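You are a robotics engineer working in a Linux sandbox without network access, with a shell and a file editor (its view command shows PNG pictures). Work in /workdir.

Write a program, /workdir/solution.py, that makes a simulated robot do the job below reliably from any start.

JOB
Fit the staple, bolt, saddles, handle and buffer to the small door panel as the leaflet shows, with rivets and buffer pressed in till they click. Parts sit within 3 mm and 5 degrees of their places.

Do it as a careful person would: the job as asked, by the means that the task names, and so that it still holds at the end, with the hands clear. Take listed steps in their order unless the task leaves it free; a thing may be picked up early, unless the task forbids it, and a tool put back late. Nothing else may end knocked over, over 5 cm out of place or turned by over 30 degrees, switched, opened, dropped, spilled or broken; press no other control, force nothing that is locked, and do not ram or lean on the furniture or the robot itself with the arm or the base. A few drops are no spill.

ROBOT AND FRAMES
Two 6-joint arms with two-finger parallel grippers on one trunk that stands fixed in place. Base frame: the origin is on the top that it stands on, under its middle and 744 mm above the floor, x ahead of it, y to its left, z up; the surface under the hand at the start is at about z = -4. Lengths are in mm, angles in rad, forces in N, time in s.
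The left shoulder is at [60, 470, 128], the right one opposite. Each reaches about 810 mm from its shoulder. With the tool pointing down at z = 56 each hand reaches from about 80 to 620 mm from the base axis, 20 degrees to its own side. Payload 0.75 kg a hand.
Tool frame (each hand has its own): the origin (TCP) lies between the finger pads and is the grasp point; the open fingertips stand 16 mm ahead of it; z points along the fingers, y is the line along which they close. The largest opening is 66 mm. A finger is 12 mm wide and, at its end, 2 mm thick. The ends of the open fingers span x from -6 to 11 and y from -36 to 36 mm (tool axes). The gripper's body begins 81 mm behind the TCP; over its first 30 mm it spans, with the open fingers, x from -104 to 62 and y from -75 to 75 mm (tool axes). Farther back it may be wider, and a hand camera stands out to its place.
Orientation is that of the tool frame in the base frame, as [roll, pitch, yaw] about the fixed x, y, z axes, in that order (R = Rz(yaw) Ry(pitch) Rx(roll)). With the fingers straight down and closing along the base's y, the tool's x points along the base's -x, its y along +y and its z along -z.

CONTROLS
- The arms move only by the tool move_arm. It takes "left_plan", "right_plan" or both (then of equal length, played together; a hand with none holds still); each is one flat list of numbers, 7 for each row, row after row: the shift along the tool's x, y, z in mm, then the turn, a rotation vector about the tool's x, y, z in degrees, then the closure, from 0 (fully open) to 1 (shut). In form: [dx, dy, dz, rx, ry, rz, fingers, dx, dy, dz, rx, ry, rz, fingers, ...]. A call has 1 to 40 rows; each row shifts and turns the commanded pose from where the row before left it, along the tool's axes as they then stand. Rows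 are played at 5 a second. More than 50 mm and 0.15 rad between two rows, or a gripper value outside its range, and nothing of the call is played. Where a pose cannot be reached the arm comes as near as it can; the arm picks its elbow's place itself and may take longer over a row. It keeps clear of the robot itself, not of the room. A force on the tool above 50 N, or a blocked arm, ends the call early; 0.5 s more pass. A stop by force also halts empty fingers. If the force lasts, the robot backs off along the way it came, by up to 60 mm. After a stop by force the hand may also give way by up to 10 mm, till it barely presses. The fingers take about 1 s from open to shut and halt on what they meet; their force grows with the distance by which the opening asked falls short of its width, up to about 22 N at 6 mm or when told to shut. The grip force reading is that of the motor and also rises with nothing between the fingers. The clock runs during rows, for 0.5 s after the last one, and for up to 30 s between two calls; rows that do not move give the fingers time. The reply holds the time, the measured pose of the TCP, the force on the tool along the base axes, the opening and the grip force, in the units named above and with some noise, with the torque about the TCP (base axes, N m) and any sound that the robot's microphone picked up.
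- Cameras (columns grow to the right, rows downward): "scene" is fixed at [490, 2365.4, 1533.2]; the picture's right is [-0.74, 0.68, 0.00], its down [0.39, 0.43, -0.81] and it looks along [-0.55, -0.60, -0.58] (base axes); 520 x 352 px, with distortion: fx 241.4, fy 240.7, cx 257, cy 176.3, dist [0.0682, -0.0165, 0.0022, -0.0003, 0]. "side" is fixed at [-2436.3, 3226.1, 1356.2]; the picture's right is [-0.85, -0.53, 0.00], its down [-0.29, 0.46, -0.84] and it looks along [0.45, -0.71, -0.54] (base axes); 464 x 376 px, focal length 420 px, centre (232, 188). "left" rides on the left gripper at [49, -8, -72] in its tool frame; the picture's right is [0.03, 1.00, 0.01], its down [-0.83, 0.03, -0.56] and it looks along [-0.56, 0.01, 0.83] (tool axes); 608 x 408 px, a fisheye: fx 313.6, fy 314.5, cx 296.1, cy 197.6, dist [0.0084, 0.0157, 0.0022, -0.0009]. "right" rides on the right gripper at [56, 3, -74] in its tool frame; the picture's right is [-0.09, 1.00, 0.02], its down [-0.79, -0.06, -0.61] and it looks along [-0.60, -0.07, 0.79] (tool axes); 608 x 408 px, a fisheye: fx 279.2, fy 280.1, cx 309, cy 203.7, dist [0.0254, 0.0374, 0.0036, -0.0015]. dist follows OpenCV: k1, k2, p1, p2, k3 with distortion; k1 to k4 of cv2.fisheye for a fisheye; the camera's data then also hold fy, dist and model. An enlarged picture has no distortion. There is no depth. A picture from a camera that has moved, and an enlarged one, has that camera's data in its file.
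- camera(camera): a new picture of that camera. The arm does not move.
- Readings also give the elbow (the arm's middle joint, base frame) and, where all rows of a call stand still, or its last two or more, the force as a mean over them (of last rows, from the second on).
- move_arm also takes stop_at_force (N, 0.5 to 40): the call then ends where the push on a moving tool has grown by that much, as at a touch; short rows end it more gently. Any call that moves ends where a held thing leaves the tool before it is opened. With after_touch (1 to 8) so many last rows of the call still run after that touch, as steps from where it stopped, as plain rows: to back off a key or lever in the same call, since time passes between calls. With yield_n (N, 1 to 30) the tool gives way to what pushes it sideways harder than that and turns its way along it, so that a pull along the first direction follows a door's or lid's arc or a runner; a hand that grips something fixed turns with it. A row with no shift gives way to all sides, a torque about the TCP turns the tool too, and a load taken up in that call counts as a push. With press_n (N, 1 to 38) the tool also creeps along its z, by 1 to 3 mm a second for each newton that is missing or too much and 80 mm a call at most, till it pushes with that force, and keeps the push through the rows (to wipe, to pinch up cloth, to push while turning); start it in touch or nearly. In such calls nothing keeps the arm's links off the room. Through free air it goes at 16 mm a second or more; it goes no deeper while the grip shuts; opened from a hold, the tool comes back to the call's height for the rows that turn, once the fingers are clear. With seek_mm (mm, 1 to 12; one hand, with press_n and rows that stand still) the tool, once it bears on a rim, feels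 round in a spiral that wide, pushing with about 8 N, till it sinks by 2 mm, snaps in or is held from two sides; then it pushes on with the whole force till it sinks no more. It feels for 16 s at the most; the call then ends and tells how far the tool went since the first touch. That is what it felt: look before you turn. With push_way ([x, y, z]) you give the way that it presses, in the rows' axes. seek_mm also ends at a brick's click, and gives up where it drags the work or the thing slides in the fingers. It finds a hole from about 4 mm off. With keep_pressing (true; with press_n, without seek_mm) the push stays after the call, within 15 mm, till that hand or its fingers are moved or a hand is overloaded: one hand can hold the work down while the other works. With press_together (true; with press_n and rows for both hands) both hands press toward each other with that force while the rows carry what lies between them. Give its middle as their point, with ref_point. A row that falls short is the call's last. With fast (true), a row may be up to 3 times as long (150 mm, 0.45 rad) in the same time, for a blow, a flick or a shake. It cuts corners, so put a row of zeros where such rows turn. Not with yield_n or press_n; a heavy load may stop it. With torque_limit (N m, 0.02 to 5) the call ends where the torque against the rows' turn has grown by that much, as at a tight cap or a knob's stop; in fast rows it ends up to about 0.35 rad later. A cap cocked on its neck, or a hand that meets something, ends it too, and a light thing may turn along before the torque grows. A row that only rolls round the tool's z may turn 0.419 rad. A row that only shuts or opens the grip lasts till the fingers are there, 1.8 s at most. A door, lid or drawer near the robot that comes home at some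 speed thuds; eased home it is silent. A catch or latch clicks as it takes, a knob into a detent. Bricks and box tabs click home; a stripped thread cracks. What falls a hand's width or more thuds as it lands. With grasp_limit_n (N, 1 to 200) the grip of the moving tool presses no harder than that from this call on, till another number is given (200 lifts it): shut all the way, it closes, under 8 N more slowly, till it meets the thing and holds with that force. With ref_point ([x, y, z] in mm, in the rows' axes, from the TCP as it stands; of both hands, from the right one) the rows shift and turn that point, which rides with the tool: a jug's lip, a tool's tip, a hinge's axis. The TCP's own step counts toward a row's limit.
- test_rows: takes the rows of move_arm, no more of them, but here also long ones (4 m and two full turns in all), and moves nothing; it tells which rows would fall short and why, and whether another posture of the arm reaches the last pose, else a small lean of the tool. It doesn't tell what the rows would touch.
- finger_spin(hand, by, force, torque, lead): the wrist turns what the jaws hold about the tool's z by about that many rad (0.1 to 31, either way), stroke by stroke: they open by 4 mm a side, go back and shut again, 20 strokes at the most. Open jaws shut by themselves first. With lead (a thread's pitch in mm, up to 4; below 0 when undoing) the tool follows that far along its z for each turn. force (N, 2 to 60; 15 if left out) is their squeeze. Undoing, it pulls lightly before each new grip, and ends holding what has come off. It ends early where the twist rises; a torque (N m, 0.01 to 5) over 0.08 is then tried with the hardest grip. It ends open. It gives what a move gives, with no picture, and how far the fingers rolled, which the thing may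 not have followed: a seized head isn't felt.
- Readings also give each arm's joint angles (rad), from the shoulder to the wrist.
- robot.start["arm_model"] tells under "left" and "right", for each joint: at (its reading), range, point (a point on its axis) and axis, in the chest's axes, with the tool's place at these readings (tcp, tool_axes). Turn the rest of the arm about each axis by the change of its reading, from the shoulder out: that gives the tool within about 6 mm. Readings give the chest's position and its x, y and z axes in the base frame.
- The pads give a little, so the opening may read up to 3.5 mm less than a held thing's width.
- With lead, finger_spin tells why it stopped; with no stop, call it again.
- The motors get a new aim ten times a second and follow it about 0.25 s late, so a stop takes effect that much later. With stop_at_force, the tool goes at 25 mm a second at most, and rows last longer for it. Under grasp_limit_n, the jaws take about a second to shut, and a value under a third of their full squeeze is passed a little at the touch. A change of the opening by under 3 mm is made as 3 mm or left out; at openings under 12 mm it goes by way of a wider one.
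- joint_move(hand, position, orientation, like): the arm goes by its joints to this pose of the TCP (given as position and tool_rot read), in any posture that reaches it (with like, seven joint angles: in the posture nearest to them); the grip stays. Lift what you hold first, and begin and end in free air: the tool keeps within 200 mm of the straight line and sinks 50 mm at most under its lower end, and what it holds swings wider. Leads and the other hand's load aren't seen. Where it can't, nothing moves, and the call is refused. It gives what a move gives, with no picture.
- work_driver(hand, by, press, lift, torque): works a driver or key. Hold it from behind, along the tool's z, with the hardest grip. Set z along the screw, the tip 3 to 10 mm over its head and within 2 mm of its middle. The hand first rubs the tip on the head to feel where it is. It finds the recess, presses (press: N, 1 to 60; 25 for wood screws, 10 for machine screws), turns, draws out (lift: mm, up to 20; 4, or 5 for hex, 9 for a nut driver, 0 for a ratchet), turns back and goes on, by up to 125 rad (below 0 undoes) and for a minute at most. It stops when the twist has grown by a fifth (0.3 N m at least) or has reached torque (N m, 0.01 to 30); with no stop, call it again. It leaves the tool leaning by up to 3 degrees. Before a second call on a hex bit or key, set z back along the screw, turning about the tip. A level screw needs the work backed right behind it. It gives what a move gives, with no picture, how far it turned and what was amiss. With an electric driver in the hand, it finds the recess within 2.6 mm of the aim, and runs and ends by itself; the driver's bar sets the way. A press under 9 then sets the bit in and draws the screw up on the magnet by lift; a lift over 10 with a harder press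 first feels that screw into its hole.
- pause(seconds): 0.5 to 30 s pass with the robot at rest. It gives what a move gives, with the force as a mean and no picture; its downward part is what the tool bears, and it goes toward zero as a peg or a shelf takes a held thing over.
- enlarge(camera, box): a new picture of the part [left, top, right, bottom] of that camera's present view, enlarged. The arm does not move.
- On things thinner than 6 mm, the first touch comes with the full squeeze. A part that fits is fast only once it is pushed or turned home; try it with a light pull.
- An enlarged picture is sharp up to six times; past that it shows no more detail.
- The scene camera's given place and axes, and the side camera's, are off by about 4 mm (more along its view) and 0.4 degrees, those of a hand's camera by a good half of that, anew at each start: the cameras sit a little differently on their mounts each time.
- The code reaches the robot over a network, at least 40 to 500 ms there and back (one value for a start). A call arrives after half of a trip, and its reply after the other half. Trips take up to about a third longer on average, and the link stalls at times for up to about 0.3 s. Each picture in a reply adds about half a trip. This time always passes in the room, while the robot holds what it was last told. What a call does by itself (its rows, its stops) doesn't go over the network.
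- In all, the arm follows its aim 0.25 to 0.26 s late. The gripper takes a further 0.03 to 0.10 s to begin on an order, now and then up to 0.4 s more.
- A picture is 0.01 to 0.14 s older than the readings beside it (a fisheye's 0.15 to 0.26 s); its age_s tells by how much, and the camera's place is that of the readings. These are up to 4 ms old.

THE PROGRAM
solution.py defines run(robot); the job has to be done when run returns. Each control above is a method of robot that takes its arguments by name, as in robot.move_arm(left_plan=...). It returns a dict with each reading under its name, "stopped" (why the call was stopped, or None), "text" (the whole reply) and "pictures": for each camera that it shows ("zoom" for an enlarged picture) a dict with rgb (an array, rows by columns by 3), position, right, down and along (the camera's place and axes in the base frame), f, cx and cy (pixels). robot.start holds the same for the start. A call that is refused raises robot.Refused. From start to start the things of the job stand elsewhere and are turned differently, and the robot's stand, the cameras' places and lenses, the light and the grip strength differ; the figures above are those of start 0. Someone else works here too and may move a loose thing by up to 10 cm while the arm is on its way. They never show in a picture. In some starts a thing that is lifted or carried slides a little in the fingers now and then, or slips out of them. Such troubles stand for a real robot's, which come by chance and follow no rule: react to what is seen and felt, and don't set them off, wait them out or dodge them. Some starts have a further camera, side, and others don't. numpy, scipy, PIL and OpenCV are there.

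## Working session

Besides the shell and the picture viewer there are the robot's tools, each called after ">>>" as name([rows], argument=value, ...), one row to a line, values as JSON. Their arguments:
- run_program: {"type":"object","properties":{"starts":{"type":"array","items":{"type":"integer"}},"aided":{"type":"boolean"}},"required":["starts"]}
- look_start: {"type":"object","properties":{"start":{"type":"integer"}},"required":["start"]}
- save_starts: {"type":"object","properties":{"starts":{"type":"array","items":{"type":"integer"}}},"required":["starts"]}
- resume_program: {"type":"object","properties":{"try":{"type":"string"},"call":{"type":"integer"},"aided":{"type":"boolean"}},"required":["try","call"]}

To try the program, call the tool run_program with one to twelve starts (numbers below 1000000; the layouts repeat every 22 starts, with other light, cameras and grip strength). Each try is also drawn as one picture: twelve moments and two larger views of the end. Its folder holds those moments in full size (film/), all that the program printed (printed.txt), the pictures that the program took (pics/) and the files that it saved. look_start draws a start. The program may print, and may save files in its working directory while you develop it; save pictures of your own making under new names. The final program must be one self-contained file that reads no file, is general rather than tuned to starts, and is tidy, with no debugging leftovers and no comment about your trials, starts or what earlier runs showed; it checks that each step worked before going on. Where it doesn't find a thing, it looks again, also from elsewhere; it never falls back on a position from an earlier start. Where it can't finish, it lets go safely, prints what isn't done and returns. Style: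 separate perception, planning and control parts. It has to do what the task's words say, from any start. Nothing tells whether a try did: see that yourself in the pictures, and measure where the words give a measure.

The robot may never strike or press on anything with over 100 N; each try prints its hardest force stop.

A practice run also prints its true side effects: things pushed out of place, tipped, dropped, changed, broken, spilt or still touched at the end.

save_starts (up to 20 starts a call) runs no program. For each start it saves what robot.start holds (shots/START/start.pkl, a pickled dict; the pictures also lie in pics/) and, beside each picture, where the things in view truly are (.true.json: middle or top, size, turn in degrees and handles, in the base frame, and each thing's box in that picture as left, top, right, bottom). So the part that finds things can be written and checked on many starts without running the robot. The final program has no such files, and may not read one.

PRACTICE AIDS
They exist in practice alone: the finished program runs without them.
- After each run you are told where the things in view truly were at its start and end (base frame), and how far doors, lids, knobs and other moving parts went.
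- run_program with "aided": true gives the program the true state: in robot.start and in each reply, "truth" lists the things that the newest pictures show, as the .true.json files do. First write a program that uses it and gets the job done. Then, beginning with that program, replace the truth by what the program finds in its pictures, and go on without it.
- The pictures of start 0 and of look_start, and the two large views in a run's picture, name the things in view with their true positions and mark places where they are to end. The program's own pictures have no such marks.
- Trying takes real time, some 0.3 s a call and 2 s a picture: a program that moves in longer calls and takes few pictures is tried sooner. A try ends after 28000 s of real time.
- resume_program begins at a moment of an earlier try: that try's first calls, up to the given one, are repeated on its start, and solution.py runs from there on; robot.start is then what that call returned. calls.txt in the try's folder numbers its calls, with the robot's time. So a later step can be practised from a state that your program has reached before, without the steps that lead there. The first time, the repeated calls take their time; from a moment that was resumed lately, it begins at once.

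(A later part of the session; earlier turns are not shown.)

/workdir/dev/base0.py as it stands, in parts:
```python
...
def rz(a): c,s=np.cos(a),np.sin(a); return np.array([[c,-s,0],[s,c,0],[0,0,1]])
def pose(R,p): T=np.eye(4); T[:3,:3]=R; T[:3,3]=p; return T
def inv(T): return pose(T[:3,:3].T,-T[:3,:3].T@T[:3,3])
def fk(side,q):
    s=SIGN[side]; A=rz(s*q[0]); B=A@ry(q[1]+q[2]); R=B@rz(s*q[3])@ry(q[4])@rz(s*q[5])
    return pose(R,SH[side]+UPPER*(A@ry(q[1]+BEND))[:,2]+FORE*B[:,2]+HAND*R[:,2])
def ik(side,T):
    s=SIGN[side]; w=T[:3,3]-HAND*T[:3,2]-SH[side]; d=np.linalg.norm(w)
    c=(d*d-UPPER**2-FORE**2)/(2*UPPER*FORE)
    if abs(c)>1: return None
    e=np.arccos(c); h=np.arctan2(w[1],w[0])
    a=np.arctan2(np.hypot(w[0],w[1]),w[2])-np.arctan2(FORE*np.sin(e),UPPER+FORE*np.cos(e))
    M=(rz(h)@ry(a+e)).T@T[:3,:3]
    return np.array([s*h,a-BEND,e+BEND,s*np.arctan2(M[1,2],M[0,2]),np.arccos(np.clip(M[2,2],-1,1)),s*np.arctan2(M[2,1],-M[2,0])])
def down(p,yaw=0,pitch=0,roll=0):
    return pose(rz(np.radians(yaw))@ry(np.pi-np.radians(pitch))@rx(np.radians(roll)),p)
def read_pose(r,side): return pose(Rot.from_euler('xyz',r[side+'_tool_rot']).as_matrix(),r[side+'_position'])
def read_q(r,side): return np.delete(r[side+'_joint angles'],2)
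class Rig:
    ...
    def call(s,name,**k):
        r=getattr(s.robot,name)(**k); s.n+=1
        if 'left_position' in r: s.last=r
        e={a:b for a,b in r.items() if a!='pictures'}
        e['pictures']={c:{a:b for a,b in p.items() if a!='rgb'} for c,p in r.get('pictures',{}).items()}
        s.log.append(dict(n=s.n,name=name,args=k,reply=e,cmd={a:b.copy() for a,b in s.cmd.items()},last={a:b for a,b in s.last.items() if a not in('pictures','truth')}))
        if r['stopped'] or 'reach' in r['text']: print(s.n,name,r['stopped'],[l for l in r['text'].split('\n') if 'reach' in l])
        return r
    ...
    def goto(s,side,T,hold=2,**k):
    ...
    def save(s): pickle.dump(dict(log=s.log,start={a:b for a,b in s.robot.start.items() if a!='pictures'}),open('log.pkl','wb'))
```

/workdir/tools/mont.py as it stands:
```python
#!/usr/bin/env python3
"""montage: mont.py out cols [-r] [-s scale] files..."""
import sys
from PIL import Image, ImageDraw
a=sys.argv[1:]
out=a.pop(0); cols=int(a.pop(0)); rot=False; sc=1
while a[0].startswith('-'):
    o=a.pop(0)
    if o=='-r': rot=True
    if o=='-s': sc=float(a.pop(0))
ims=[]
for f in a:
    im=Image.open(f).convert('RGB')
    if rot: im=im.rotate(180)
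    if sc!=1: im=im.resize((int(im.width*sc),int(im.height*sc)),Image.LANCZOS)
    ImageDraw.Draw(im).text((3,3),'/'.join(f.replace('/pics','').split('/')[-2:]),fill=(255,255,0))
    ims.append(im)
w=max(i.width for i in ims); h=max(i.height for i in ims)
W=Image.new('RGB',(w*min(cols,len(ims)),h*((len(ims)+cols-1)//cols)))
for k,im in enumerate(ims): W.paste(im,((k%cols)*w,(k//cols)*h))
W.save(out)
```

View /tmp/m.png

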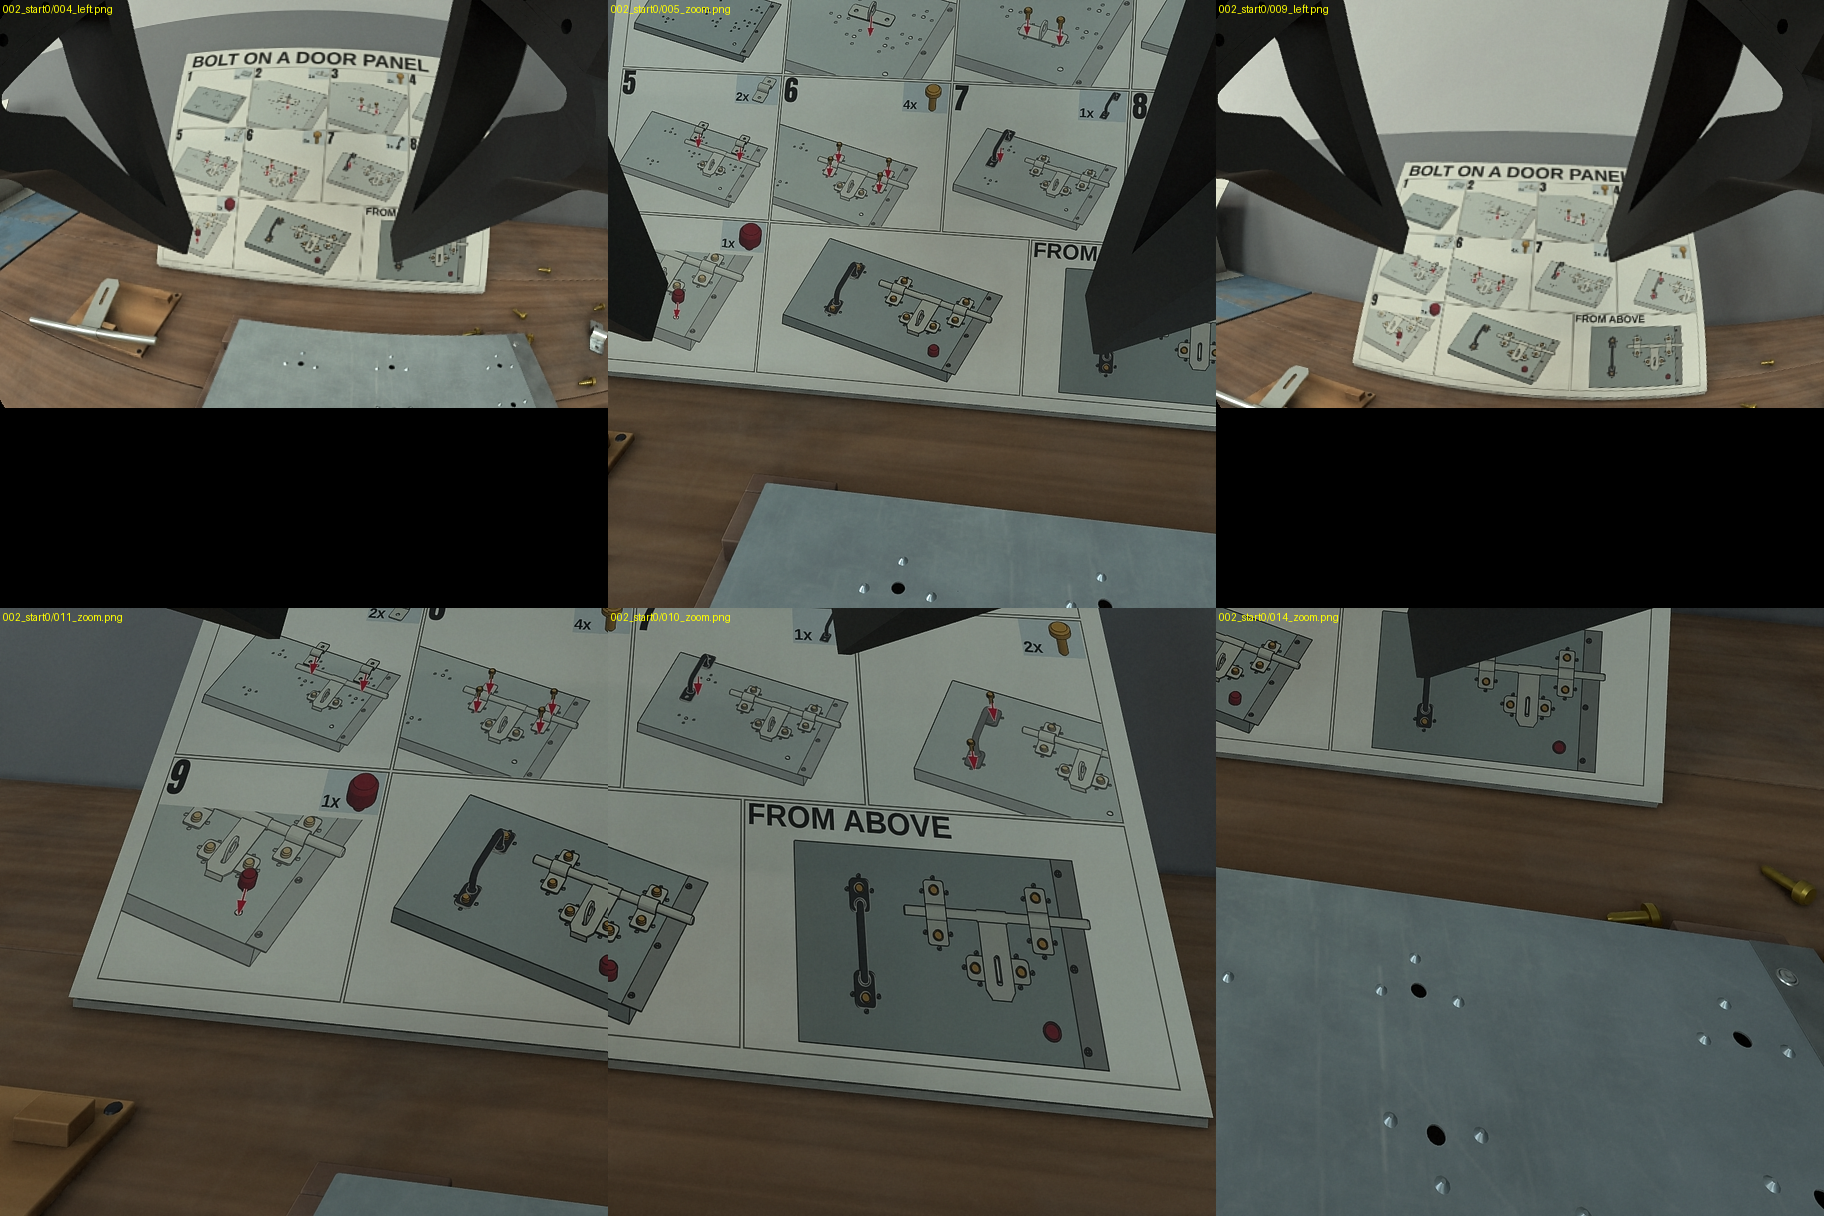

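```bash
cd /workdir && ls runs/003_start0/ runs/003_start0/pics | grep -v json | tr '\n' ' '
```

```text
runs/003_start0/: calls.txt film film.png log.pkl pics printed.txt solution.py  runs/003_start0/pics: 000_left.png 000_right.png 000_scene.png 000_side.png 004_right.png 005_zoom.png 007_right.png 008_zoom.png 011_right.png 012_zoom.png 014_right.png 015_zoom.png 018_right.png 019_zoom.png 021_right.png 022_zoom.png 025_right.png 026_zoom.png 028_right.png 029_zoom.png 032_right.png 033_zoom.png 035_right.png 036_zoom.png 039_right.png 040_zoom.png 042_right.png 043_zoom.png 046_right.png 047_zoom.png 049_right.png 050_zoom.png 053_right.png 054_zoom.png 056_right.png 057_zoom.png 060_right.png 061_zoom.png 064_right.png 065_zoom.png 067_right.png 068_zoom.png 071_right.png 072_zoom.png 075_right.png 076_zoom.png 078_right.png 079_zoom.png 082_right.png 083_zoom.png 085_right.png 086_zoom.png 088_right.png 089_zoom.png 092_right.png 093_zoom.png 095_right.png 096_zoom.png 099_right.png 100_zoom.png 102_right.png 103_zoom.png 106_right.png 107_zoom.png 109_right.png 110_zoom.png 113_right.png 114_zoom.png 116_right.png 117_zoom.png 120_right.png 121_zoom.png 123_right.png 124_zoom.png 126_right.png 127_zoom.png 132_left.png 134_zoom.png 136_left.png 137_zoom.png 139_left.png 140_zoom.png 143_left.png 144_zoom.png 146_left.png 147_zoom.png 149_left.png 150_zoom.png 153_left.png 154_zoom.png 156_left.png 157_zoom.png 159_left.png 161_zoom.png 163_left.png 164_zoom.png 166_left.png 167_zoom.png 170_left.png 171_zoom.png 173_left.png 174_zoom.png 176_left.png 177_zoom.png 180_left.png 181_zoom.png 183_left.png 184_zoom.png 186_left.png 187_zoom.png 189_left.png 190_zoom.png 193_left.png 194_zoom.png 196_left.png 197_zoom.png 199_left.png 200_zoom.png 203_left.png 204_zoom.png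 206_left.png 207_zoom.png 209_left.png 210_zoom.png 213_left.png 214_zoom.png 216_left.png 217_zoom.png 219_left.png 220_zoom.png 222_left.png 223_zoom.png 226_left.png 227_zoom.png 229_left.png 230_zoom.png 232_left.png 233_zoom.png 235_left.png 236_zoom.png 238_left.png 240_zoom.png 242_left.png 243_zoom.png 245_left.png 246_zoom.png 248_left.png 249_zoom.png 
```

```bash
cd /workdir && head -20 runs/003_start0/calls.txt; P=runs/003_start0/pics; tools/mont.py /tmp/m.png 3 -r $P/005_zoom.png $P/008_zoom.png $P/012_zoom.png $P/134_zoom.png $P/137_zoom.png $P/140_zoom.png; cat $P/004_right.json $P/005_zoom.json $P/132_left.json $P/134_zoom.json
```

```text
1 3.8 s move_arm
2 6.7 s move_arm
3 6.9 s camera
4 7.1 s enlarge
5 9.3 s move_arm
6 9.4 s camera
7 9.9 s enlarge
8 11.8 s move_arm
9 12.0 s camera
10 12.2 s enlarge
11 14.7 s move_arm
12 14.9 s camera
13 15.1 s enlarge
14 20.5 s move_arm
15 20.7 s camera
16 20.9 s enlarge
17 23.5 s move_arm
18 23.6 s camera
19 23.9 s enlarge
20 25.7 s move_arm
{"position": [249.0, -256.9, 261.6], "right": [-0.6368, 0.7318, 0.2428], "down": [0.5722, 0.2373, 0.7851], "along": [0.517, 0.6388, -0.5698], "f": 279.2, "cx": 309.0, "cy": 203.7, "fy": 280.1, "dist": [0.0254, 0.0374, 0.0036, -0.0015], "model": "fisheye", "age_s": 0.255}{"position": [249.0, -256.9, 261.6], "right": [-0.6368, 0.7318, 0.2428], "down": [0.5722, 0.2373, 0.7851], "along": [0.517, 0.6388, -0.5698], "f": 385.5, "cx": 312.9, "cy": 387.5, "age_s": 0.238}{"position": [316.3, 69.3, 258.6], "right": [0.7613, -0.5808, 0.2884], "down": [-0.5873, -0.4293, 0.6861], "along": [-0.2746, -0.6917, -0.6679], "f": 313.6, "cx": 296.1, "cy": 197.6, "fy": 314.5, "dist": [0.0084, 0.0157, 0.0022, -0.0009], "model": "fisheye", "age_s": 0.236}{"position": [316.3, 69.3, 258.6], "right": [0.7613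, -0.5808, 0.2884], "down": [-0.5873, -0.4293, 0.6861], "along": [-0.2746, -0.6917, -0.6679], "f": 450.9, "cx": 283.7, "cy": 374.8, "age_s": 0.219}
```

View /tmp/m.png

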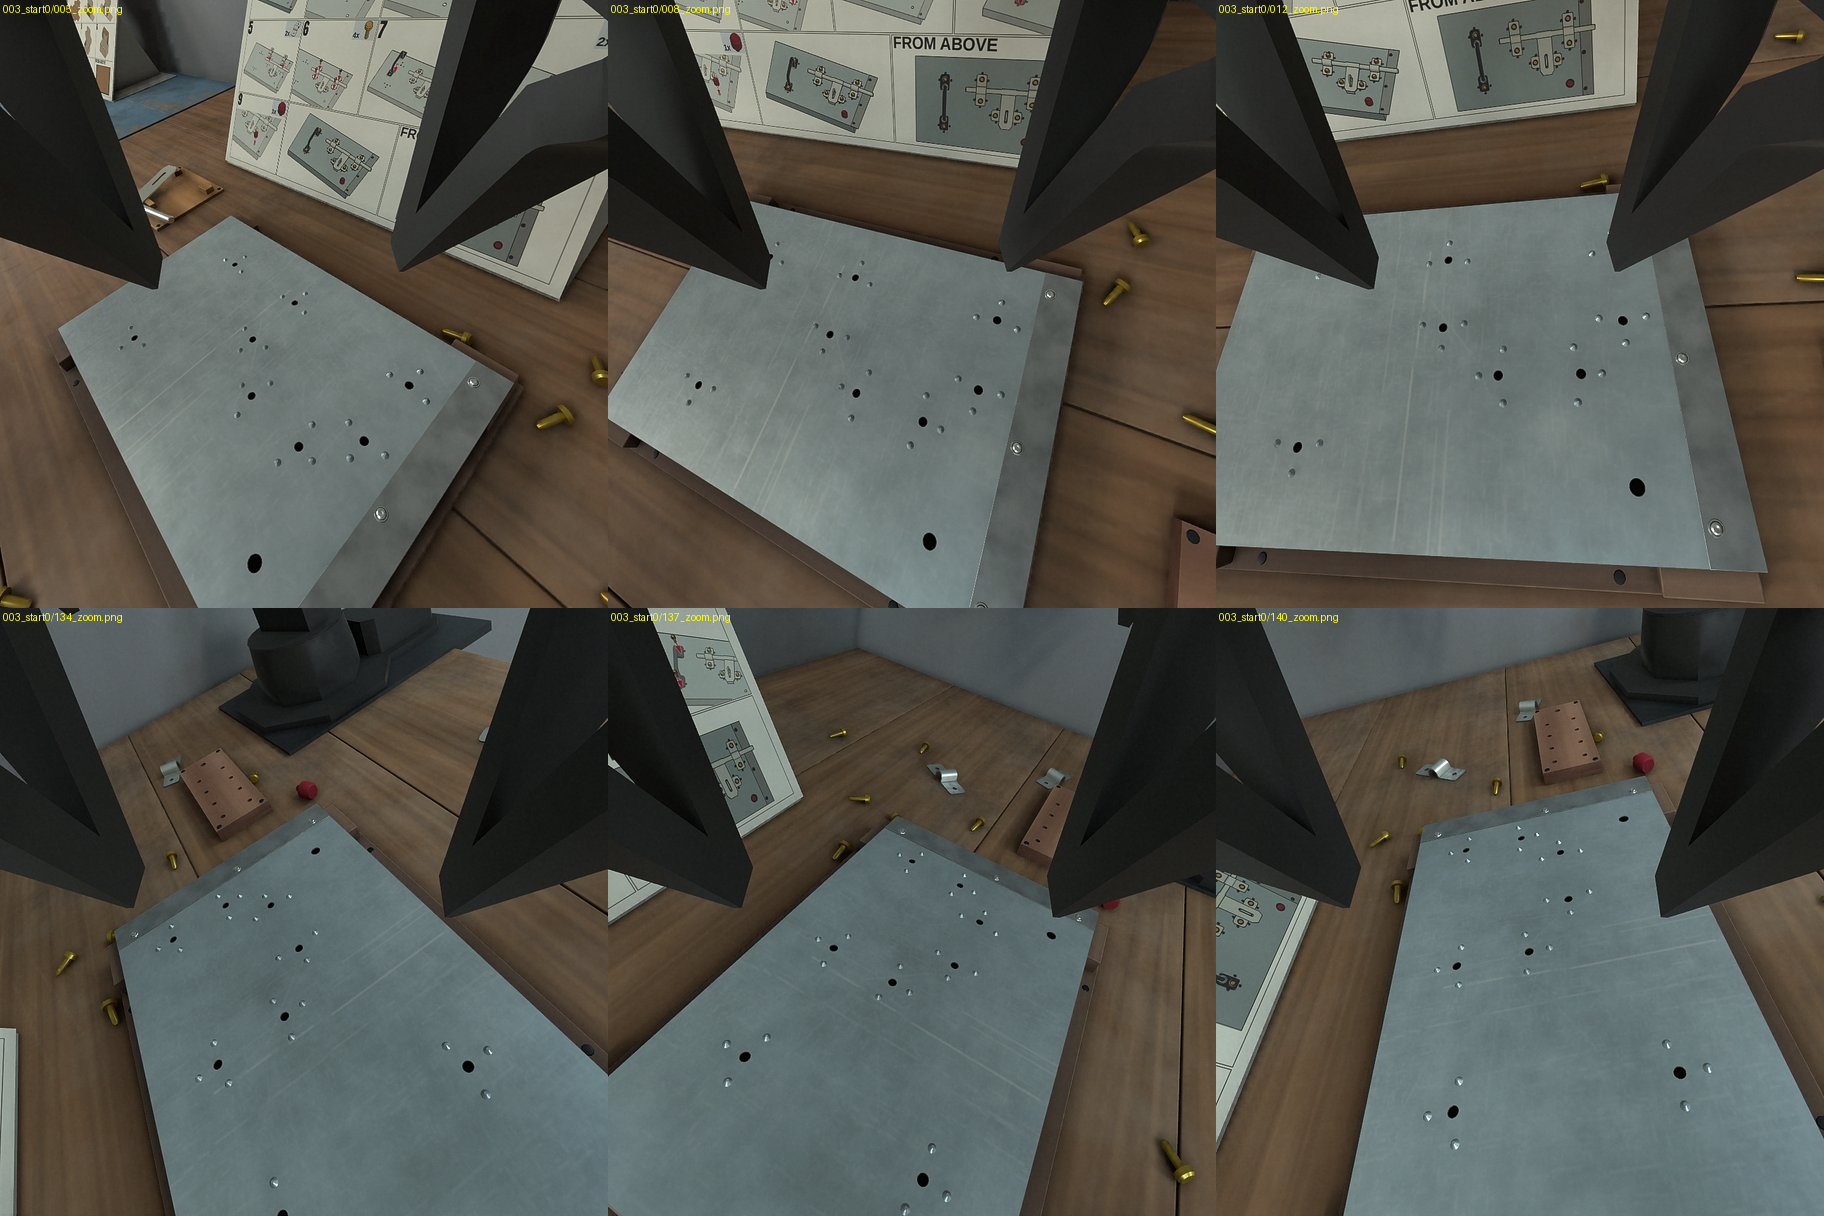

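```bash
cd /workdir && cat > dev/cal1.py <<'E'
import sys; sys.path.insert(0,'/workdir/dev')
from base0 import *
import cv2, glob, itertools
from PIL import Image
from scipy.optimize import least_squares
np.set_printoptions(precision=3,suppress=True,linewidth=170)
def holes(rgb):
    g=rgb.astype(np.float32).mean(2)
    bg=cv2.medianBlur(g.astype(np.uint8),41).astype(np.float32)
    m=((g<0.45*bg)&(bg>50)).astype(np.uint8)
    n,lab,st,c=cv2.connectedComponentsWithStats(m); out=[]
    for i in range(1,n):
        x,y,w,h,a=st[i]
        if a<8 or a>900 or x<4 or y<4 or x+w>rgb.shape[1]-4 or y+h>rgb.shape[0]-4 or a<0.5*w*h: continue
        sl=np.s_[y-4:y+h+4,x-4:x+w+4]; mm=(lab[sl]==i).astype(np.uint8)
        d1=cv2.dilate(mm,np.ones((5,5)))>0; ring=(cv2.dilate(mm,np.ones((9,9)))>0)&~d1
        col=rgb[sl][ring].mean(0)
        if col[0]>col[2]*1.1 or g[sl][ring].std()>0.1*g[sl][ring].mean(): continue
        b=np.median(g[sl][ring]); k=g[sl][mm>0].min()
        wt=np.clip((0.9*b-g[sl])/(0.8*b-k),0,1)*d1
        Y,X=np.mgrid[sl]; out.append([(wt*X).sum()/wt.sum(),(wt*Y).sum()/wt.sum(),wt.sum()])
    return np.array(out).reshape(-1,3)
def campose(p):
    R=np.array([p['right'],p['down'],p['along']]).T; U,_,V=np.linalg.svd(R); return pose(U@V,p['position'])
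def load(run):
    L=pickle.load(open(run+'/log.pkl','rb')); Z=[e for e in L['log'] if e['name']=='enlarge']
    fs=sorted(glob.glob(run+'/pics/*zoom.png')); V=[]
    for e,f in zip(Z,fs):
        p=e['reply']['pictures']['zoom']; side=e['args']['camera']
        h=holes(np.array(Image.open(f).convert('RGB')))
        V.append(dict(side=side,p=p,C=campose(p),T=read_pose(e['last'],side),q=read_q(e['last'],side),cmd=e['cmd'][side],n=(h[:,:2]+0.5-[p['cx'],p['cy']])/p['f'],area=h[:,2],f=f))
    return L,V
def onplane(C,n,z):
    d=np.c_[n,np.ones(len(n))]@C[:3,:3].T; return C[:3,3]+d*((z-C[2,3])/d[:,2])[:,None]
if __name__=='__main__':
    L,V=load('runs/003_start0')
    for v in V[::6]:
        D=inv(fk(v['side'],v['q']))@v['T']; M=inv(v['T'])@v['C']
        print(v['side'],len(v['n']),D[:3,3],np.degrees(Rot.from_matrix(D[:3,:3]).as_rotvec()),M[:3,3],np.degrees(Rot.from_matrix(M[:3,:3]).as_rotvec()),1000*(ik(v['side'],v['T'])-ik(v['side'],v['cmd'])))
    for k in (0,36):
        P=onplane(V[k]['C'],V[k]['n'],23); print((P-[315,-86,0])@rz(np.radians(-94)))
E
python3 dev/cal1.py
```

```text
right 11 [ 0.071 -0.522  0.15 ] [ 0.031 -0.067  0.082] [ 55.745   3.159 -75.244] [-27.567 -31.572  91.13 ] [-0.85  -4.33  -1.053 -5.672  1.26   6.725]
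right 10 [-0.58   0.085 -0.156] [ 0.001 -0.05   0.051] [ 56.117   2.894 -75.009] [-27.622 -31.616  91.134] [  9.504   9.487   1.549 -13.363   0.901  12.883]
right 10 [-0.189  0.2   -0.012] [-0.029 -0.113  0.033] [ 55.869   2.601 -75.129] [-27.638 -31.547  91.167] [-2.598 21.331 -1.205 -8.366  3.164  0.099]
right 9 [-0.443 -0.364 -0.065] [ 0.037 -0.045  0.109] [ 55.999   3.124 -75.203] [-27.699 -31.599  91.113] [-1.499 18.319  7.305 -1.802  0.061  3.204]
right 9 [-0.365  0.081 -0.401] [ 0.061 -0.141 -0.054] [ 55.663   3.057 -75.282] [-27.54  -31.568  91.19 ] [-0.241 19.647 -3.858 -0.474  2.02   2.399]
right 11 [-0.716  0.349  0.19 ] [-0.061 -0.064  0.073] [ 56.073   2.848 -75.295] [-27.573 -31.601  91.148] [ 2.797  1.278 -0.339 -5.545  6.45   7.741]
left 8 [-0.025 -0.229  0.371] [ 0.005 -0.066 -0.05 ] [ 49.22   -8.318 -71.818] [-26.426 -26.434  85.422] [ -3.945 -25.603  30.833   1.428  -5.21   -0.599]
left 7 [0.166 0.049 0.249] [-0.031 -0.036 -0.099] [ 49.402  -8.045 -72.116] [-26.431 -26.482  85.422] [  4.174 -12.756  13.31   -5.525  -5.5     3.711]
left 6 [0.04  0.188 1.106] [-0.012  0.044 -0.011] [ 49.401  -8.611 -71.956] [-26.457 -26.477  85.353] [  2.028 -11.005   5.297  -3.121   1.955   0.289]
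left 9 [ 0.037 -0.25   0.225] [ 0.098 -0.031 -0.088] [ 49.457  -8.521 -71.836] [-26.503 -26.382  85.45 ] [  4.189  12.831  25.955  -0.848 -19.652   0.739]
left 8 [-0.57  -0.037  0.194] [ 0.095 -0.131 -0.044] [ 49.27   -8.754 -71.809] [-26.461 -26.302  85.479] [ -1.514 -18.279  20.643   1.62   -8.179   7.97 ]
left 8 [-0.314 -0.091 -0.279] [ 0.014 -0.109 -0.053] [ 49.421  -8.423 -71.794] [-26.425 -26.4    85.459] [ 4.126 12.36  16.053 -5.599 -8.608  5.307]
[[  79.288  -71.9     23.   ]
 [  58.565  -18.741   23.   ]
 [  87.042    8.254   23.   ]
 [   9.427  -16.427   23.   ]
 [  89.152   52.762   23.   ]
 [ -26.461   14.307   23.   ]
 [-119.627  -48.439   23.   ]
 [ -23.783   59.956   23.   ]
 [-112.282   61.371   23.   ]
 [-108.833  227.354   23.   ]
 [-537.71   402.093   23.   ]]
[[-89.549 -52.921  23.   ]
 [ -4.451  50.253  23.   ]
 [ -6.625   6.2    23.   ]
 [ 26.275 -23.672  23.   ]
 [100.815  43.867  23.   ]
 [ 72.015 -26.314  23.   ]
 [ 98.88   -0.048  23.   ]
 [ 91.483 -78.497  23.   ]]
```

```bash
cd /workdir && cat > dev/cal2.py <<'E'
from cal1 import *
PAT=np.array([[-100,55],[-100,-52],[-10,52],[-10,8],[97,52],[97,8],[20,-20],[67,-20],[95,-72.]])
def proj(Tc,P):
    X=(np.c_[P,np.zeros(len(P))]-Tc[:3,3])@Tc[:3,:3]; return X[:,:2]/X[:,2:]
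def match(v,PAT,c=(315,-86),yaw=-94,z=23):
    P=((onplane(v['C'],v['n'],z)-[*c,0])@rz(np.radians(yaw)))[:,:2]; Z=P@[1,1j]; W=PAT@[1,1j]; best=(0,)
    for i,j in itertools.permutations(range(len(Z)),2):
        for a,b in itertools.combinations(range(9),2):
            k=(W[a]-W[b])/(Z[i]-Z[j])
            if abs(k-1)>.25: continue
            Y=W[a]+k*(Z-Z[i]); d=abs(Y[:,None]-W[None]); sc=np.clip(1-(d.min(0)/14)**2,0,1).sum()
            if sc>best[0]: best=(sc,d)
    d=best[1]; ids=np.where(d.min(0)<14)[0]; v['ids']=ids; v['obs']=v['n'][d.argmin(0)[ids]]; v['ar']=v['area'][d.argmin(0)[ids]]
def pnp(v,PAT):
    P=np.c_[PAT[v['ids']],np.zeros(len(v['ids']))]
    ok,r,t=cv2.solvePnP(P,v['obs'],np.eye(3),None,flags=cv2.SOLVEPNP_IPPE)
    f=lambda x:(proj(inv(pose(Rot.from_rotvec(x[:3]).as_matrix(),x[3:])),P[:,:2])-v['obs']).ravel()*v['p']['f']
    s=least_squares(f,np.r_[r.ravel(),t.ravel()],method='lm'); x=s.x
    v['Tc']=inv(pose(Rot.from_rotvec(x[:3]).as_matrix(),x[3:])); v['x']=x; v['rms']=np.sqrt(np.mean(s.fun**2))
if __name__=='__main__':
    L,V=load('runs/003_start0')
    for it in range(2):
        for v in V: match(v,PAT)
        U=[v for v in V if len(v['ids'])>=6]
        for v in U: pnp(v,PAT)
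        def f(x):
            P=x[:18].reshape(9,2); r=[(P-PAT).ravel()*0.001]
            for k,v in enumerate(U):
                y=x[18+6*k:24+6*k]
                r.append((proj(inv(pose(Rot.from_rotvec(y[:3]).as_matrix(),y[3:])),P[v['ids']])-v['obs']).ravel()*v['p']['f'])
            return np.concatenate(r)
        s=least_squares(f,np.r_[PAT.ravel(),np.concatenate([v['x'] for v in U])],loss='soft_l1',f_scale=0.5,max_nfev=25,x_scale='jac')
        PAT=s.x[:18].reshape(9,2); d=(PAT[4]+PAT[5]-PAT[2]-PAT[3]); PAT=PAT@rz(np.arctan2(d[1],d[0]))[:2,:2]
        print(len(U),np.median(abs(s.fun)),PAT)
    for v in U: pnp(v,PAT)
    print(np.array([v['rms'] for v in U]))
    pickle.dump((U,PAT),open('/tmp/cal0.pkl','wb'))
E
time python3 dev/cal2.py
```

```text
72 0.02010664327102518 [[-96.416  51.335]
 [-96.365 -56.179]
 [-13.771  55.329]
 [-13.764   9.542]
 [ 96.732  55.331]
 [ 96.723   9.54 ]
 [ 22.073 -19.328]
 [ 69.852 -19.32 ]
 [ 92.767 -72.111]]
72 0.016080788646757056 [[-96.401  51.356]
 [-96.367 -56.121]
 [-13.789  55.36 ]
 [-13.787   9.579]
 [ 96.732  55.362]
 [ 96.731   9.577]
 [ 22.054 -19.296]
 [ 69.852 -19.292]
 [ 92.755 -72.091]]
[0.033 0.033 0.017 0.035 0.024 0.033 0.024 0.029 0.036 0.029 0.027 0.016 0.027 0.03  0.026 0.022 0.027 0.015 0.038 0.032 0.024 0.026 0.021 1.44  0.028 0.017 0.018 0.024
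 0.025 0.025 0.031 0.02  0.026 0.048 0.021 0.027 0.03  0.036 0.031 0.013 0.023 0.029 0.021 0.017 0.025 0.018 0.016 0.021 0.021 0.031 0.029 0.033 0.023 0.033 0.024 0.021
 0.029 0.025 0.033 0.024 0.028 0.016 0.021 0.02  0.041 0.026 0.02  0.023 0.04  0.029 0.019 0.02 ]
real	0m29.883s
user	0m33.611s
sys	0m0.274s
```

```bash
cd /workdir && cat > dev/cal3.py <<'E'
from cal2 import *
U,_=pickle.load(open('/tmp/cal0.pkl','rb'))
PAT=np.array([[-83,19],[-83,-89],[0,23],[0,-23],[111,23],[111,-23],[36,-52],[84,-52],[107,-105.]])+[0,35]
for v in U: pnp(v,PAT); v['qq']=ik(v['side'],v['T'])
prev={}
for v in U:
    v['dir']=np.sign(v['qq']-prev.get(v['side'],v['qq'])); prev[v['side']]=v['qq']
U=[v for v in U if v['rms']<0.1]
def frames(side,q):
    s=SIGN[side]; A=rz(s*q[0]); A1=A@ry(q[1]); B=A@ry(q[1]+q[2]); C=B@rz(s*q[3]); D=C@ry(q[4]); R=D@rz(s*q[5])
    e=SH[side]+UPPER*(A@ry(q[1]+BEND))[:,2]; w=e+FORE*B[:,2]
    ax=np.array([[0,0,s],A[:,1],A[:,1],s*B[:,2],C[:,1],s*R[:,2]]); pt=np.array([SH[side],SH[side],e,w,w,w])
    com=[(1,0.79,SH[side]+A1@[20,0,200]),(2,0.86,e+105*B[:,2]),(3,0.41,e+251*B[:,2]),(4,0.12,w+47*R[:,2]),(5,0.85,w+R@[-8,0,130])]
    tau=np.zeros(6)
    for j,m,c in com:
        for i in range(j+1): tau[i]+=np.cross(c-pt[i],[0,0,-9.81*m])@ax[i]/1000
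    return tau
for v in U: v['tau']=frames(v['side'],v['qq'])
def run(use,show=False):
    def res(x,raw=False):
        W=pose(rz(np.radians(-94)+x[3]),np.array([315,-86,22])+x[:3]); s=0.935+x[4]; out=[]
        for v in U:
            y=x[5:47] if v['side']=='right' else x[47:]
            q=v['qq']+y[:6]*use[0]+y[6:12]*v['tau']*use[1]+y[12:18]*np.tanh(v['tau']/.05)*use[2]+y[18:24]*v['dir']*use[3]+y[36:42]*v['qq']*use[5]
            T=pose(Rot.from_rotvec(y[30:33]*use[4]).as_matrix(),y[33:36]*100*use[4])@fk(v['side'],q)@inv(v['T'])@v['C']@pose(Rot.from_rotvec(y[24:27]).as_matrix(),y[27:30]*100)
            Tc=v['Tc'].copy(); Tc[:3,3]*=s; Tc=W@Tc
            out.append(np.r_[T[:3,3]-Tc[:3,3],Rot.from_matrix(T[:3,:3]@Tc[:3,:3].T).as_rotvec()*300])
        if raw: return np.array(out)*[1,1,1,.191,.191,.191]
        return np.r_[np.ravel(out),x[5:]*3]
    s=least_squares(res,np.zeros(89),max_nfev=15); r=res(s.x,True)
    print(use,'rms',np.sqrt((r**2).mean(0)),'panel',s.x[:5])
    if show:
        for y in (s.x[5:47],s.x[47:]): print((y.reshape(7,6)*1000).round(1))
    return r,res(np.zeros(89),True)
if __name__=='__main__':
    r,r0=run([1,0,0,0,0,0],True); print(r0[::4])
    run([1,1,0,0,0,0],True); run([1,1,1,0,0,0]); run([1,1,1,1,0,0],True); run([1,1,1,1,1,1],True)
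E
time python3 dev/cal3.py
```

```text
[1, 0, 0, 0, 0, 0] rms [0.352 0.39  0.5   0.049 0.066 0.061] panel [ 0.271 -1.788 -1.216 -0.015  0.023]
[[  9.   14.2  -9.9 -55.4  27.7  17.1]
 [  0.   -0.   -0.   -0.   -0.    0. ]
 [  0.    0.    0.   -0.    0.    0. ]
 [ -0.   -0.   -0.   -0.   -0.   -0. ]
 [ -4.7  12.  -13.1 -22.  -28.6 -27. ]
 [  0.    0.   -0.   -0.    0.    0. ]
 [  0.    0.    0.   -0.    0.    0. ]]
[[ 14.9  16.3 -11.5 -22.3 -21.5 123.5]
 [ -0.    0.   -0.    0.    0.    0. ]
 [ -0.   -0.   -0.   -0.   -0.   -0. ]
 [  0.    0.   -0.   -0.   -0.    0. ]
 [  2.  -33.2  56.1  30.6  -3.5  11.9]
 [  0.    0.    0.    0.    0.    0. ]
 [  0.    0.    0.    0.    0.    0. ]]
[[-3.713  2.589  8.521  3.281  1.002 -2.234]
 [-1.208  0.216 -0.978  2.206  2.18  -0.276]
 [-6.759 -0.976  4.819  3.282  0.878 -2.241]
 [ 0.64   0.525  9.421  3.454  1.271 -1.627]
 [-7.417  1.251  3.385  3.05   1.52  -1.865]
 [-0.242  2.018  7.699  2.698  2.68  -1.076]
 [-1.939  0.689  5.243  3.227  1.052 -1.072]
 [-3.058  4.069  6.693  2.983  1.672 -2.473]
 [-0.823  2.517  8.354  3.152  1.273 -2.713]
 [ 4.957 11.915  9.866 -0.325  0.582 -3.61 ]
 [-0.096  9.16   9.207  0.988  0.549 -3.064]
 [ 0.202  9.176 10.634 -0.458  0.444 -3.501]
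 [ 5.392 10.177  8.956 -0.185  0.78  -3.539]
 [ 2.512 11.165  9.158  0.487  0.44  -3.23 ]
 [ 1.599 10.581  9.505 -0.084  0.588 -3.388]
 [ 0.157  9.7   11.455 -0.3    0.227 -3.622]
 [ 4.897  9.766  8.23   1.172  0.666 -2.846]
 [ 6.413 10.027  8.805 -0.448  0.842 -3.618]]
[1, 1, 0, 0, 0, 0] rms [0.33  0.332 0.419 0.053 0.042 0.05 ] panel [ 0.75  -1.907 -2.199 -0.015  0.023]
[[  8.1  13.9 -55.2 -55.3  26.8  11.1]
 [ -0.    0.2   9.6   4.2  -5.4 -52.7]
 [ -0.    0.   -0.   -0.   -0.   -0. ]
 [  0.   -0.    0.    0.   -0.    0. ]
 [ -4.8   8.5  -8.6 -19.1 -30.9 -23.5]
 [ -0.   -0.   -0.   -0.   -0.    0. ]
 [  0.   -0.   -0.    0.   -0.    0. ]]
[[ 14.2  15.8 -44.8 -21.9 -22.7 116.7]
 [  0.    0.2   6.6  -0.5   1.5   0.7]
 [  0.   -0.    0.    0.   -0.   -0. ]
 [ -0.    0.    0.   -0.    0.   -0. ]
 [  1.7 -29.9  51.5  28.5  -4.9  14.8]
 [  0.    0.    0.    0.    0.    0. ]
 [  0.    0.    0.    0.    0.    0. ]]
[1, 1, 1, 0, 0, 0] rms [0.33  0.33  0.42  0.053 0.042 0.05 ] panel [ 0.74  -1.911 -2.2   -0.015  0.023]
[1, 1, 1, 1, 0, 0] rms [0.314 0.326 0.409 0.048 0.04  0.047] panel [ 0.868 -1.722 -2.187 -0.015  0.024]
[[  8.1   7.  -29.  -55.3  26.8   1.6]
 [  0.    0.3  10.    3.5  -4.    7.1]
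 [  0.    7.  -29.    0.1  -0.4  -2.4]
 [ -0.4  -0.    0.7  -0.2   0.5  -0.2]
 [ -4.7   2.6  -1.1 -13.7 -29.8 -27.4]
 [  0.   -0.   -0.    0.   -0.    0. ]
 [ -0.    0.   -0.    0.    0.    0. ]]
[[ 13.9   7.2 -21.8 -21.8 -33.1 113.5]
 [  0.    0.3   6.5   0.1   3.2  -8.8]
 [ -0.    7.2 -21.8  -0.1   9.6   0.5]
 [ -0.    0.1   0.5   0.1   0.6  -0.1]
 [  1.6 -28.3  49.2  27.4  -3.9  12.2]
 [  0.    0.    0.    0.    0.    0. ]
 [  0.    0.    0.    0.    0.    0. ]]
[1, 1, 1, 1, 1, 1] rms [0.159 0.131 0.124 0.02  0.023 0.02 ] panel [ 3.023 -0.999  2.441 -0.014  0.023]
[[ -0.4   0.2  -4.8 -53.7  33.    0.4]
 [ -0.    0.5   0.3  -2.1  -0.2  -5.1]
 [  0.    0.2  -4.8   0.   -0.1   0.8]
 [ -0.   -0.2   0.1  -0.    0.2  -0.1]
 [ -4.3   2.6  -0.6 -13.9 -22.5 -37.3]
 [ -3.2   0.    9.2   0.3  12.4 -13.1]
 [  0.5  -2.    0.9  -4.7  -0.6  -0.1]]
[[  2.3   5.   -1.5 -14.8 -11.2  41.9]
 [  0.   -0.1   0.3   4.3   1.8   7.3]
 [ -0.    5.   -1.5  -0.1 -13.1  -0.4]
 [  0.1  -0.   -0.    0.1   0.1  -0. ]
 [  1.1  11.1 -10.6  -5.8   2.9  12.1]
 [ -0.8  -8.4  -9.2  -0.3 -12.4  13.1]
 [ -0.1   1.7   1.5   1.8   1.4   0. ]]
real	0m22.744s
user	0m24.897s
sys	0m0.076s
```

```bash
cd /workdir && cat > dev/fr1.py <<'E'
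from cal3 import *
for use in ([1,0,0,0,1,0],[1,1,0,0,1,0]): run(use,True)
L=pickle.load(open('runs/003_start0/log.pkl','rb'))
for side in ('right','left'):
    M=[e for e in L['log'] if e['name']=='move_arm' and side+'_plan' in e['args']]
    Q=np.array([ik(side,read_pose(e['reply'],side)) for e in M]); D=np.sign(np.diff(Q,axis=0)); dQ=np.diff(Q,axis=0); Q=Q[1:]; M=M[1:]
    tau=np.array([frames(side,q) for q in Q]); C0=read_pose(L['start'],side)
    def res(x):
        X=C0@pose(Rot.from_rotvec(x[:3]/1000).as_matrix(),x[3:6])@inv(C0)
        Qc=np.array([ik(side,X@e['cmd'][side]) for e in M])
        return ((Q-Qc)*1000+D*x[6:12]-tau*x[12:18]).ravel()
    s=least_squares(res,np.zeros(18),loss='soft_l1'); print(side,s.x.reshape(3,6)); r=s.fun.reshape(-1,6); print(r.std(0)); print(np.c_[r,dQ][:14])
    print(Rot.from_matrix((C0@pose(Rot.from_rotvec(s.x[:3]/1000).as_matrix(),s.x[3:6]))[:3,:3]).as_euler('xyz'))
E
python3 dev/fr1.py
```

```text
[1, 0, 0, 0, 1, 0] rms [0.16  0.13  0.136 0.022 0.028 0.02 ] panel [ 2.824 -0.961  4.383 -0.013  0.022]
[[  1.2   1.   -7.  -53.9  32.2   6.8]
 [  0.    0.    0.   -0.   -0.    0. ]
 [ -0.    0.   -0.   -0.    0.   -0. ]
 [ -0.   -0.    0.    0.    0.    0. ]
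 [ -4.6   6.5  -5.7 -17.7 -20.2 -38.2]
 [ -5.8   2.    8.3   0.2   9.4  -9.1]
 [ -0.   -0.   -0.    0.    0.    0. ]]
[[  3.    6.1  -0.1 -15.1 -22.   43.7]
 [ -0.   -0.    0.   -0.   -0.   -0. ]
 [  0.   -0.   -0.   -0.   -0.   -0. ]
 [  0.   -0.   -0.    0.    0.   -0. ]
 [  1.2  10.1  -9.1  -4.8   5.3   9. ]
 [  3.2  -6.5  -8.2  -0.2  -9.4   9.1]
 [  0.    0.    0.    0.    0.    0. ]]
[1, 1, 0, 0, 1, 0] rms [0.157 0.133 0.133 0.021 0.026 0.02 ] panel [ 3.029 -1.077  3.066 -0.014  0.022]
[[  0.    3.5  -8.4 -53.8  31.9   1.1]
 [  0.    0.    0.5   2.4   0.1   1.5]
 [  0.   -0.   -0.    0.    0.    0. ]
 [  0.   -0.    0.   -0.   -0.    0. ]
 [ -4.5   3.1  -1.2 -14.2 -22.1 -35.7]
 [ -3.4   0.2   9.2   0.3  12.2  -8.2]
 [ -0.   -0.   -0.   -0.   -0.    0. ]]
[[  2.3   8.7  -1.  -14.9 -21.9  42.6]
 [  0.   -0.    0.2   1.3   0.1   3.3]
 [  0.   -0.   -0.    0.   -0.   -0. ]
 [  0.    0.    0.    0.    0.    0. ]
 [  1.2  10.7  -9.9  -5.3   3.8  11.5]
 [  0.8  -7.6  -9.1  -0.3 -12.2   8.2]
 [  0.    0.    0.    0.    0.    0. ]]
right [[ -3.358  -7.479  -0.334   0.92   -0.343  -2.888]
 [  1.453  11.719   6.392   1.989   2.829   3.546]
 [-54.36    1.87    1.032   6.388  -2.147  19.895]]
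[2.376 3.402 5.036 2.887 4.143 3.72 ]
[[  0.806   5.355  -3.264  -2.377  -0.303  -0.115  -0.063   0.312  -0.357   0.061   0.328   0.382]
 [  1.026   2.34    4.334  -5.087  -5.783  -0.008   0.105   0.024   0.063  -0.028  -0.128   0.455]
 [  0.144  -1.904   7.22   -1.669  -9.162   3.829   0.468   0.165  -0.101  -0.626   0.058   1.074]
 [ -1.02    2.019 -11.483   0.323   4.811  -1.742   0.041   0.39   -0.681  -0.16    0.557  -2.776]
 [  4.986   0.335   3.814  -9.955  -2.704  11.834  -0.275  -0.571   0.887   0.351  -0.81    0.221]
 [  6.088  -6.942   7.282  -5.756  -4.059   6.469  -0.091  -0.229   0.225   0.171  -0.166  -0.25 ]
 [ -1.573  -1.806   2.463   0.671   3.033  -1.605  -0.123   0.345  -0.403   0.199   0.343   0.266]
 [ -0.258  -1.873  -1.5     1.057   3.188  -4.645   0.009  -0.298   0.279  -0.11   -0.227  -0.629]
 [  3.553  -3.675   0.266   0.125  -1.684   3.254   0.504   0.695  -0.77   -0.621   0.699   0.729]
 [ -4.451   1.207  -0.319   6.005   1.383  -6.025  -0.665  -0.62    0.833   0.9    -0.705   1.587]
 [ -1.805   0.977  -1.105   2.505  -2.541  -5.722   0.435   0.272  -0.513  -0.544   0.414  -0.129]
 [ -5.787   0.179  -6.124  -2.253   2.714  -5.755  -0.311  -0.116  -0.      0.351   0.065  -0.174]
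 [  2.229   2.71   -5.962   0.315   0.416  -0.762   0.326   0.198  -0.014  -0.376  -0.052   0.622]
 [ -0.479  -4.146   1.592  -1.252  -2.602   1.802   0.136   0.052  -0.283  -0.002   0.315  -0.604]]
[-3.14  -0.002 -3.138]
left [[  20.281   -9.921    0.325    0.963    0.854   -9.039]
 [   1.533   13.736    4.959    1.698    2.888    3.918]
 [-384.372    1.623    1.563    9.463    7.34    87.91 ]]
[1.932 5.676 8.129 2.46  5.833 3.314]
[[ -2.992  -8.699  15.314   3.37   -4.185  -2.459   0.689   0.728  -0.746   0.063  -0.345  -1.604]
 [ -0.588   7.648 -14.815  -2.496  10.343   4.853  -0.113   0.076  -0.155   0.208   0.201   0.937]
 [ -0.939   6.338 -11.299   2.086   7.761  -5.57    0.101  -0.084   0.22   -0.257  -0.24   -0.489]
 [ -1.2     1.78   -1.508   2.552   2.344  -0.879  -0.013   0.248  -0.484   0.193   0.383   1.825]
 [ -1.753 -10.019 -14.464   1.585  12.721  -6.268   0.183  -0.004   0.099  -0.362  -0.088  -0.731]
 [  2.721   1.074  -6.598  -0.69    8.887   2.781  -0.01    0.055  -0.004   0.028  -0.175   1.001]
 [  1.045   1.74   -1.91   -1.612   1.706  -0.35   -0.027   0.018  -0.199   0.121   0.274  -1.929]
 [ -0.547  -4.223   3.435   0.987  -1.172  -7.569  -0.04    0.195  -0.174  -0.023  -0.068   1.992]
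 [ -0.532   4.705  -9.017  -2.361   5.936  -0.486  -0.234  -0.151   0.424   0.442  -0.187  -1.838]
 [  0.388   0.595  -6.583  -1.201   3.584  -1.292   0.127  -0.027  -0.09   -0.142   0.114   1.833]
 [ -0.699  -1.06   -0.485  -0.703   1.908   2.712  -0.105   0.22   -0.32    0.3     0.12    0.523]
 [  0.952   8.241 -10.635  -2.178   4.022  -0.95    0.355  -0.207   0.269  -0.796  -0.117   0.032]
 [ -0.751   0.603  -6.233  -0.375   7.015  -4.17   -0.127   0.068  -0.107   0.181   0.027  -2.084]
 [ -4.12   -7.24   11.238  -7.372  -4.902   1.878  -0.153  -0.101   0.188   0.254  -0.073  -0.305]]
[-3.137  0.003  3.137]
```

```bash
cd /workdir && cat > solution.py <<'E'
import sys; sys.path.insert(0,'/workdir/dev')
from base0 import *
np.set_printoptions(precision=1,suppress=True,linewidth=170)
def run(robot):
    g=Rig(robot); t0=time.time(); S='right'
    def rep(tag):
        T=read_pose(g.last,S); print('%-8s'%tag,g.last['t'],T[:3,3],T[:3,3]-g.cmd[S][:3,3],1000*(ik(S,T)-q0),1000*(ik(S,g.cmd[S])-q0),g.last[S+'_contact_force'])
    try:
        A=down([330,-330,120]); q0=ik(S,A)
        g.goto(S,A,hold=0); rep('A')
        for i in range(3): g.call('pause',seconds=0.5*(1+i*2)); rep('pause')
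        g.goto(S,A,hold=0); rep('still')
        g.goto(S,A,hold=5); rep('still')
        for j in range(6):
            for k in (5,10,20,30,40,35,30,20,10,0):
                q=q0.copy(); q[j]+=k/1000; g.goto(S,fk(S,q),hold=1); rep('j%d %d'%(j,k))
        for i in range(3):
            g.goto(S,down([250,-200,220],70,20,10)); rep('B')
            g.goto(S,A); rep('A')
            g.goto(S,down([420,-450,100],-50,-20,10)); rep('C')
            g.goto(S,A); rep('A')
        print(time.time()-t0)
    finally: g.save()
E
```

```text
(no output)
```

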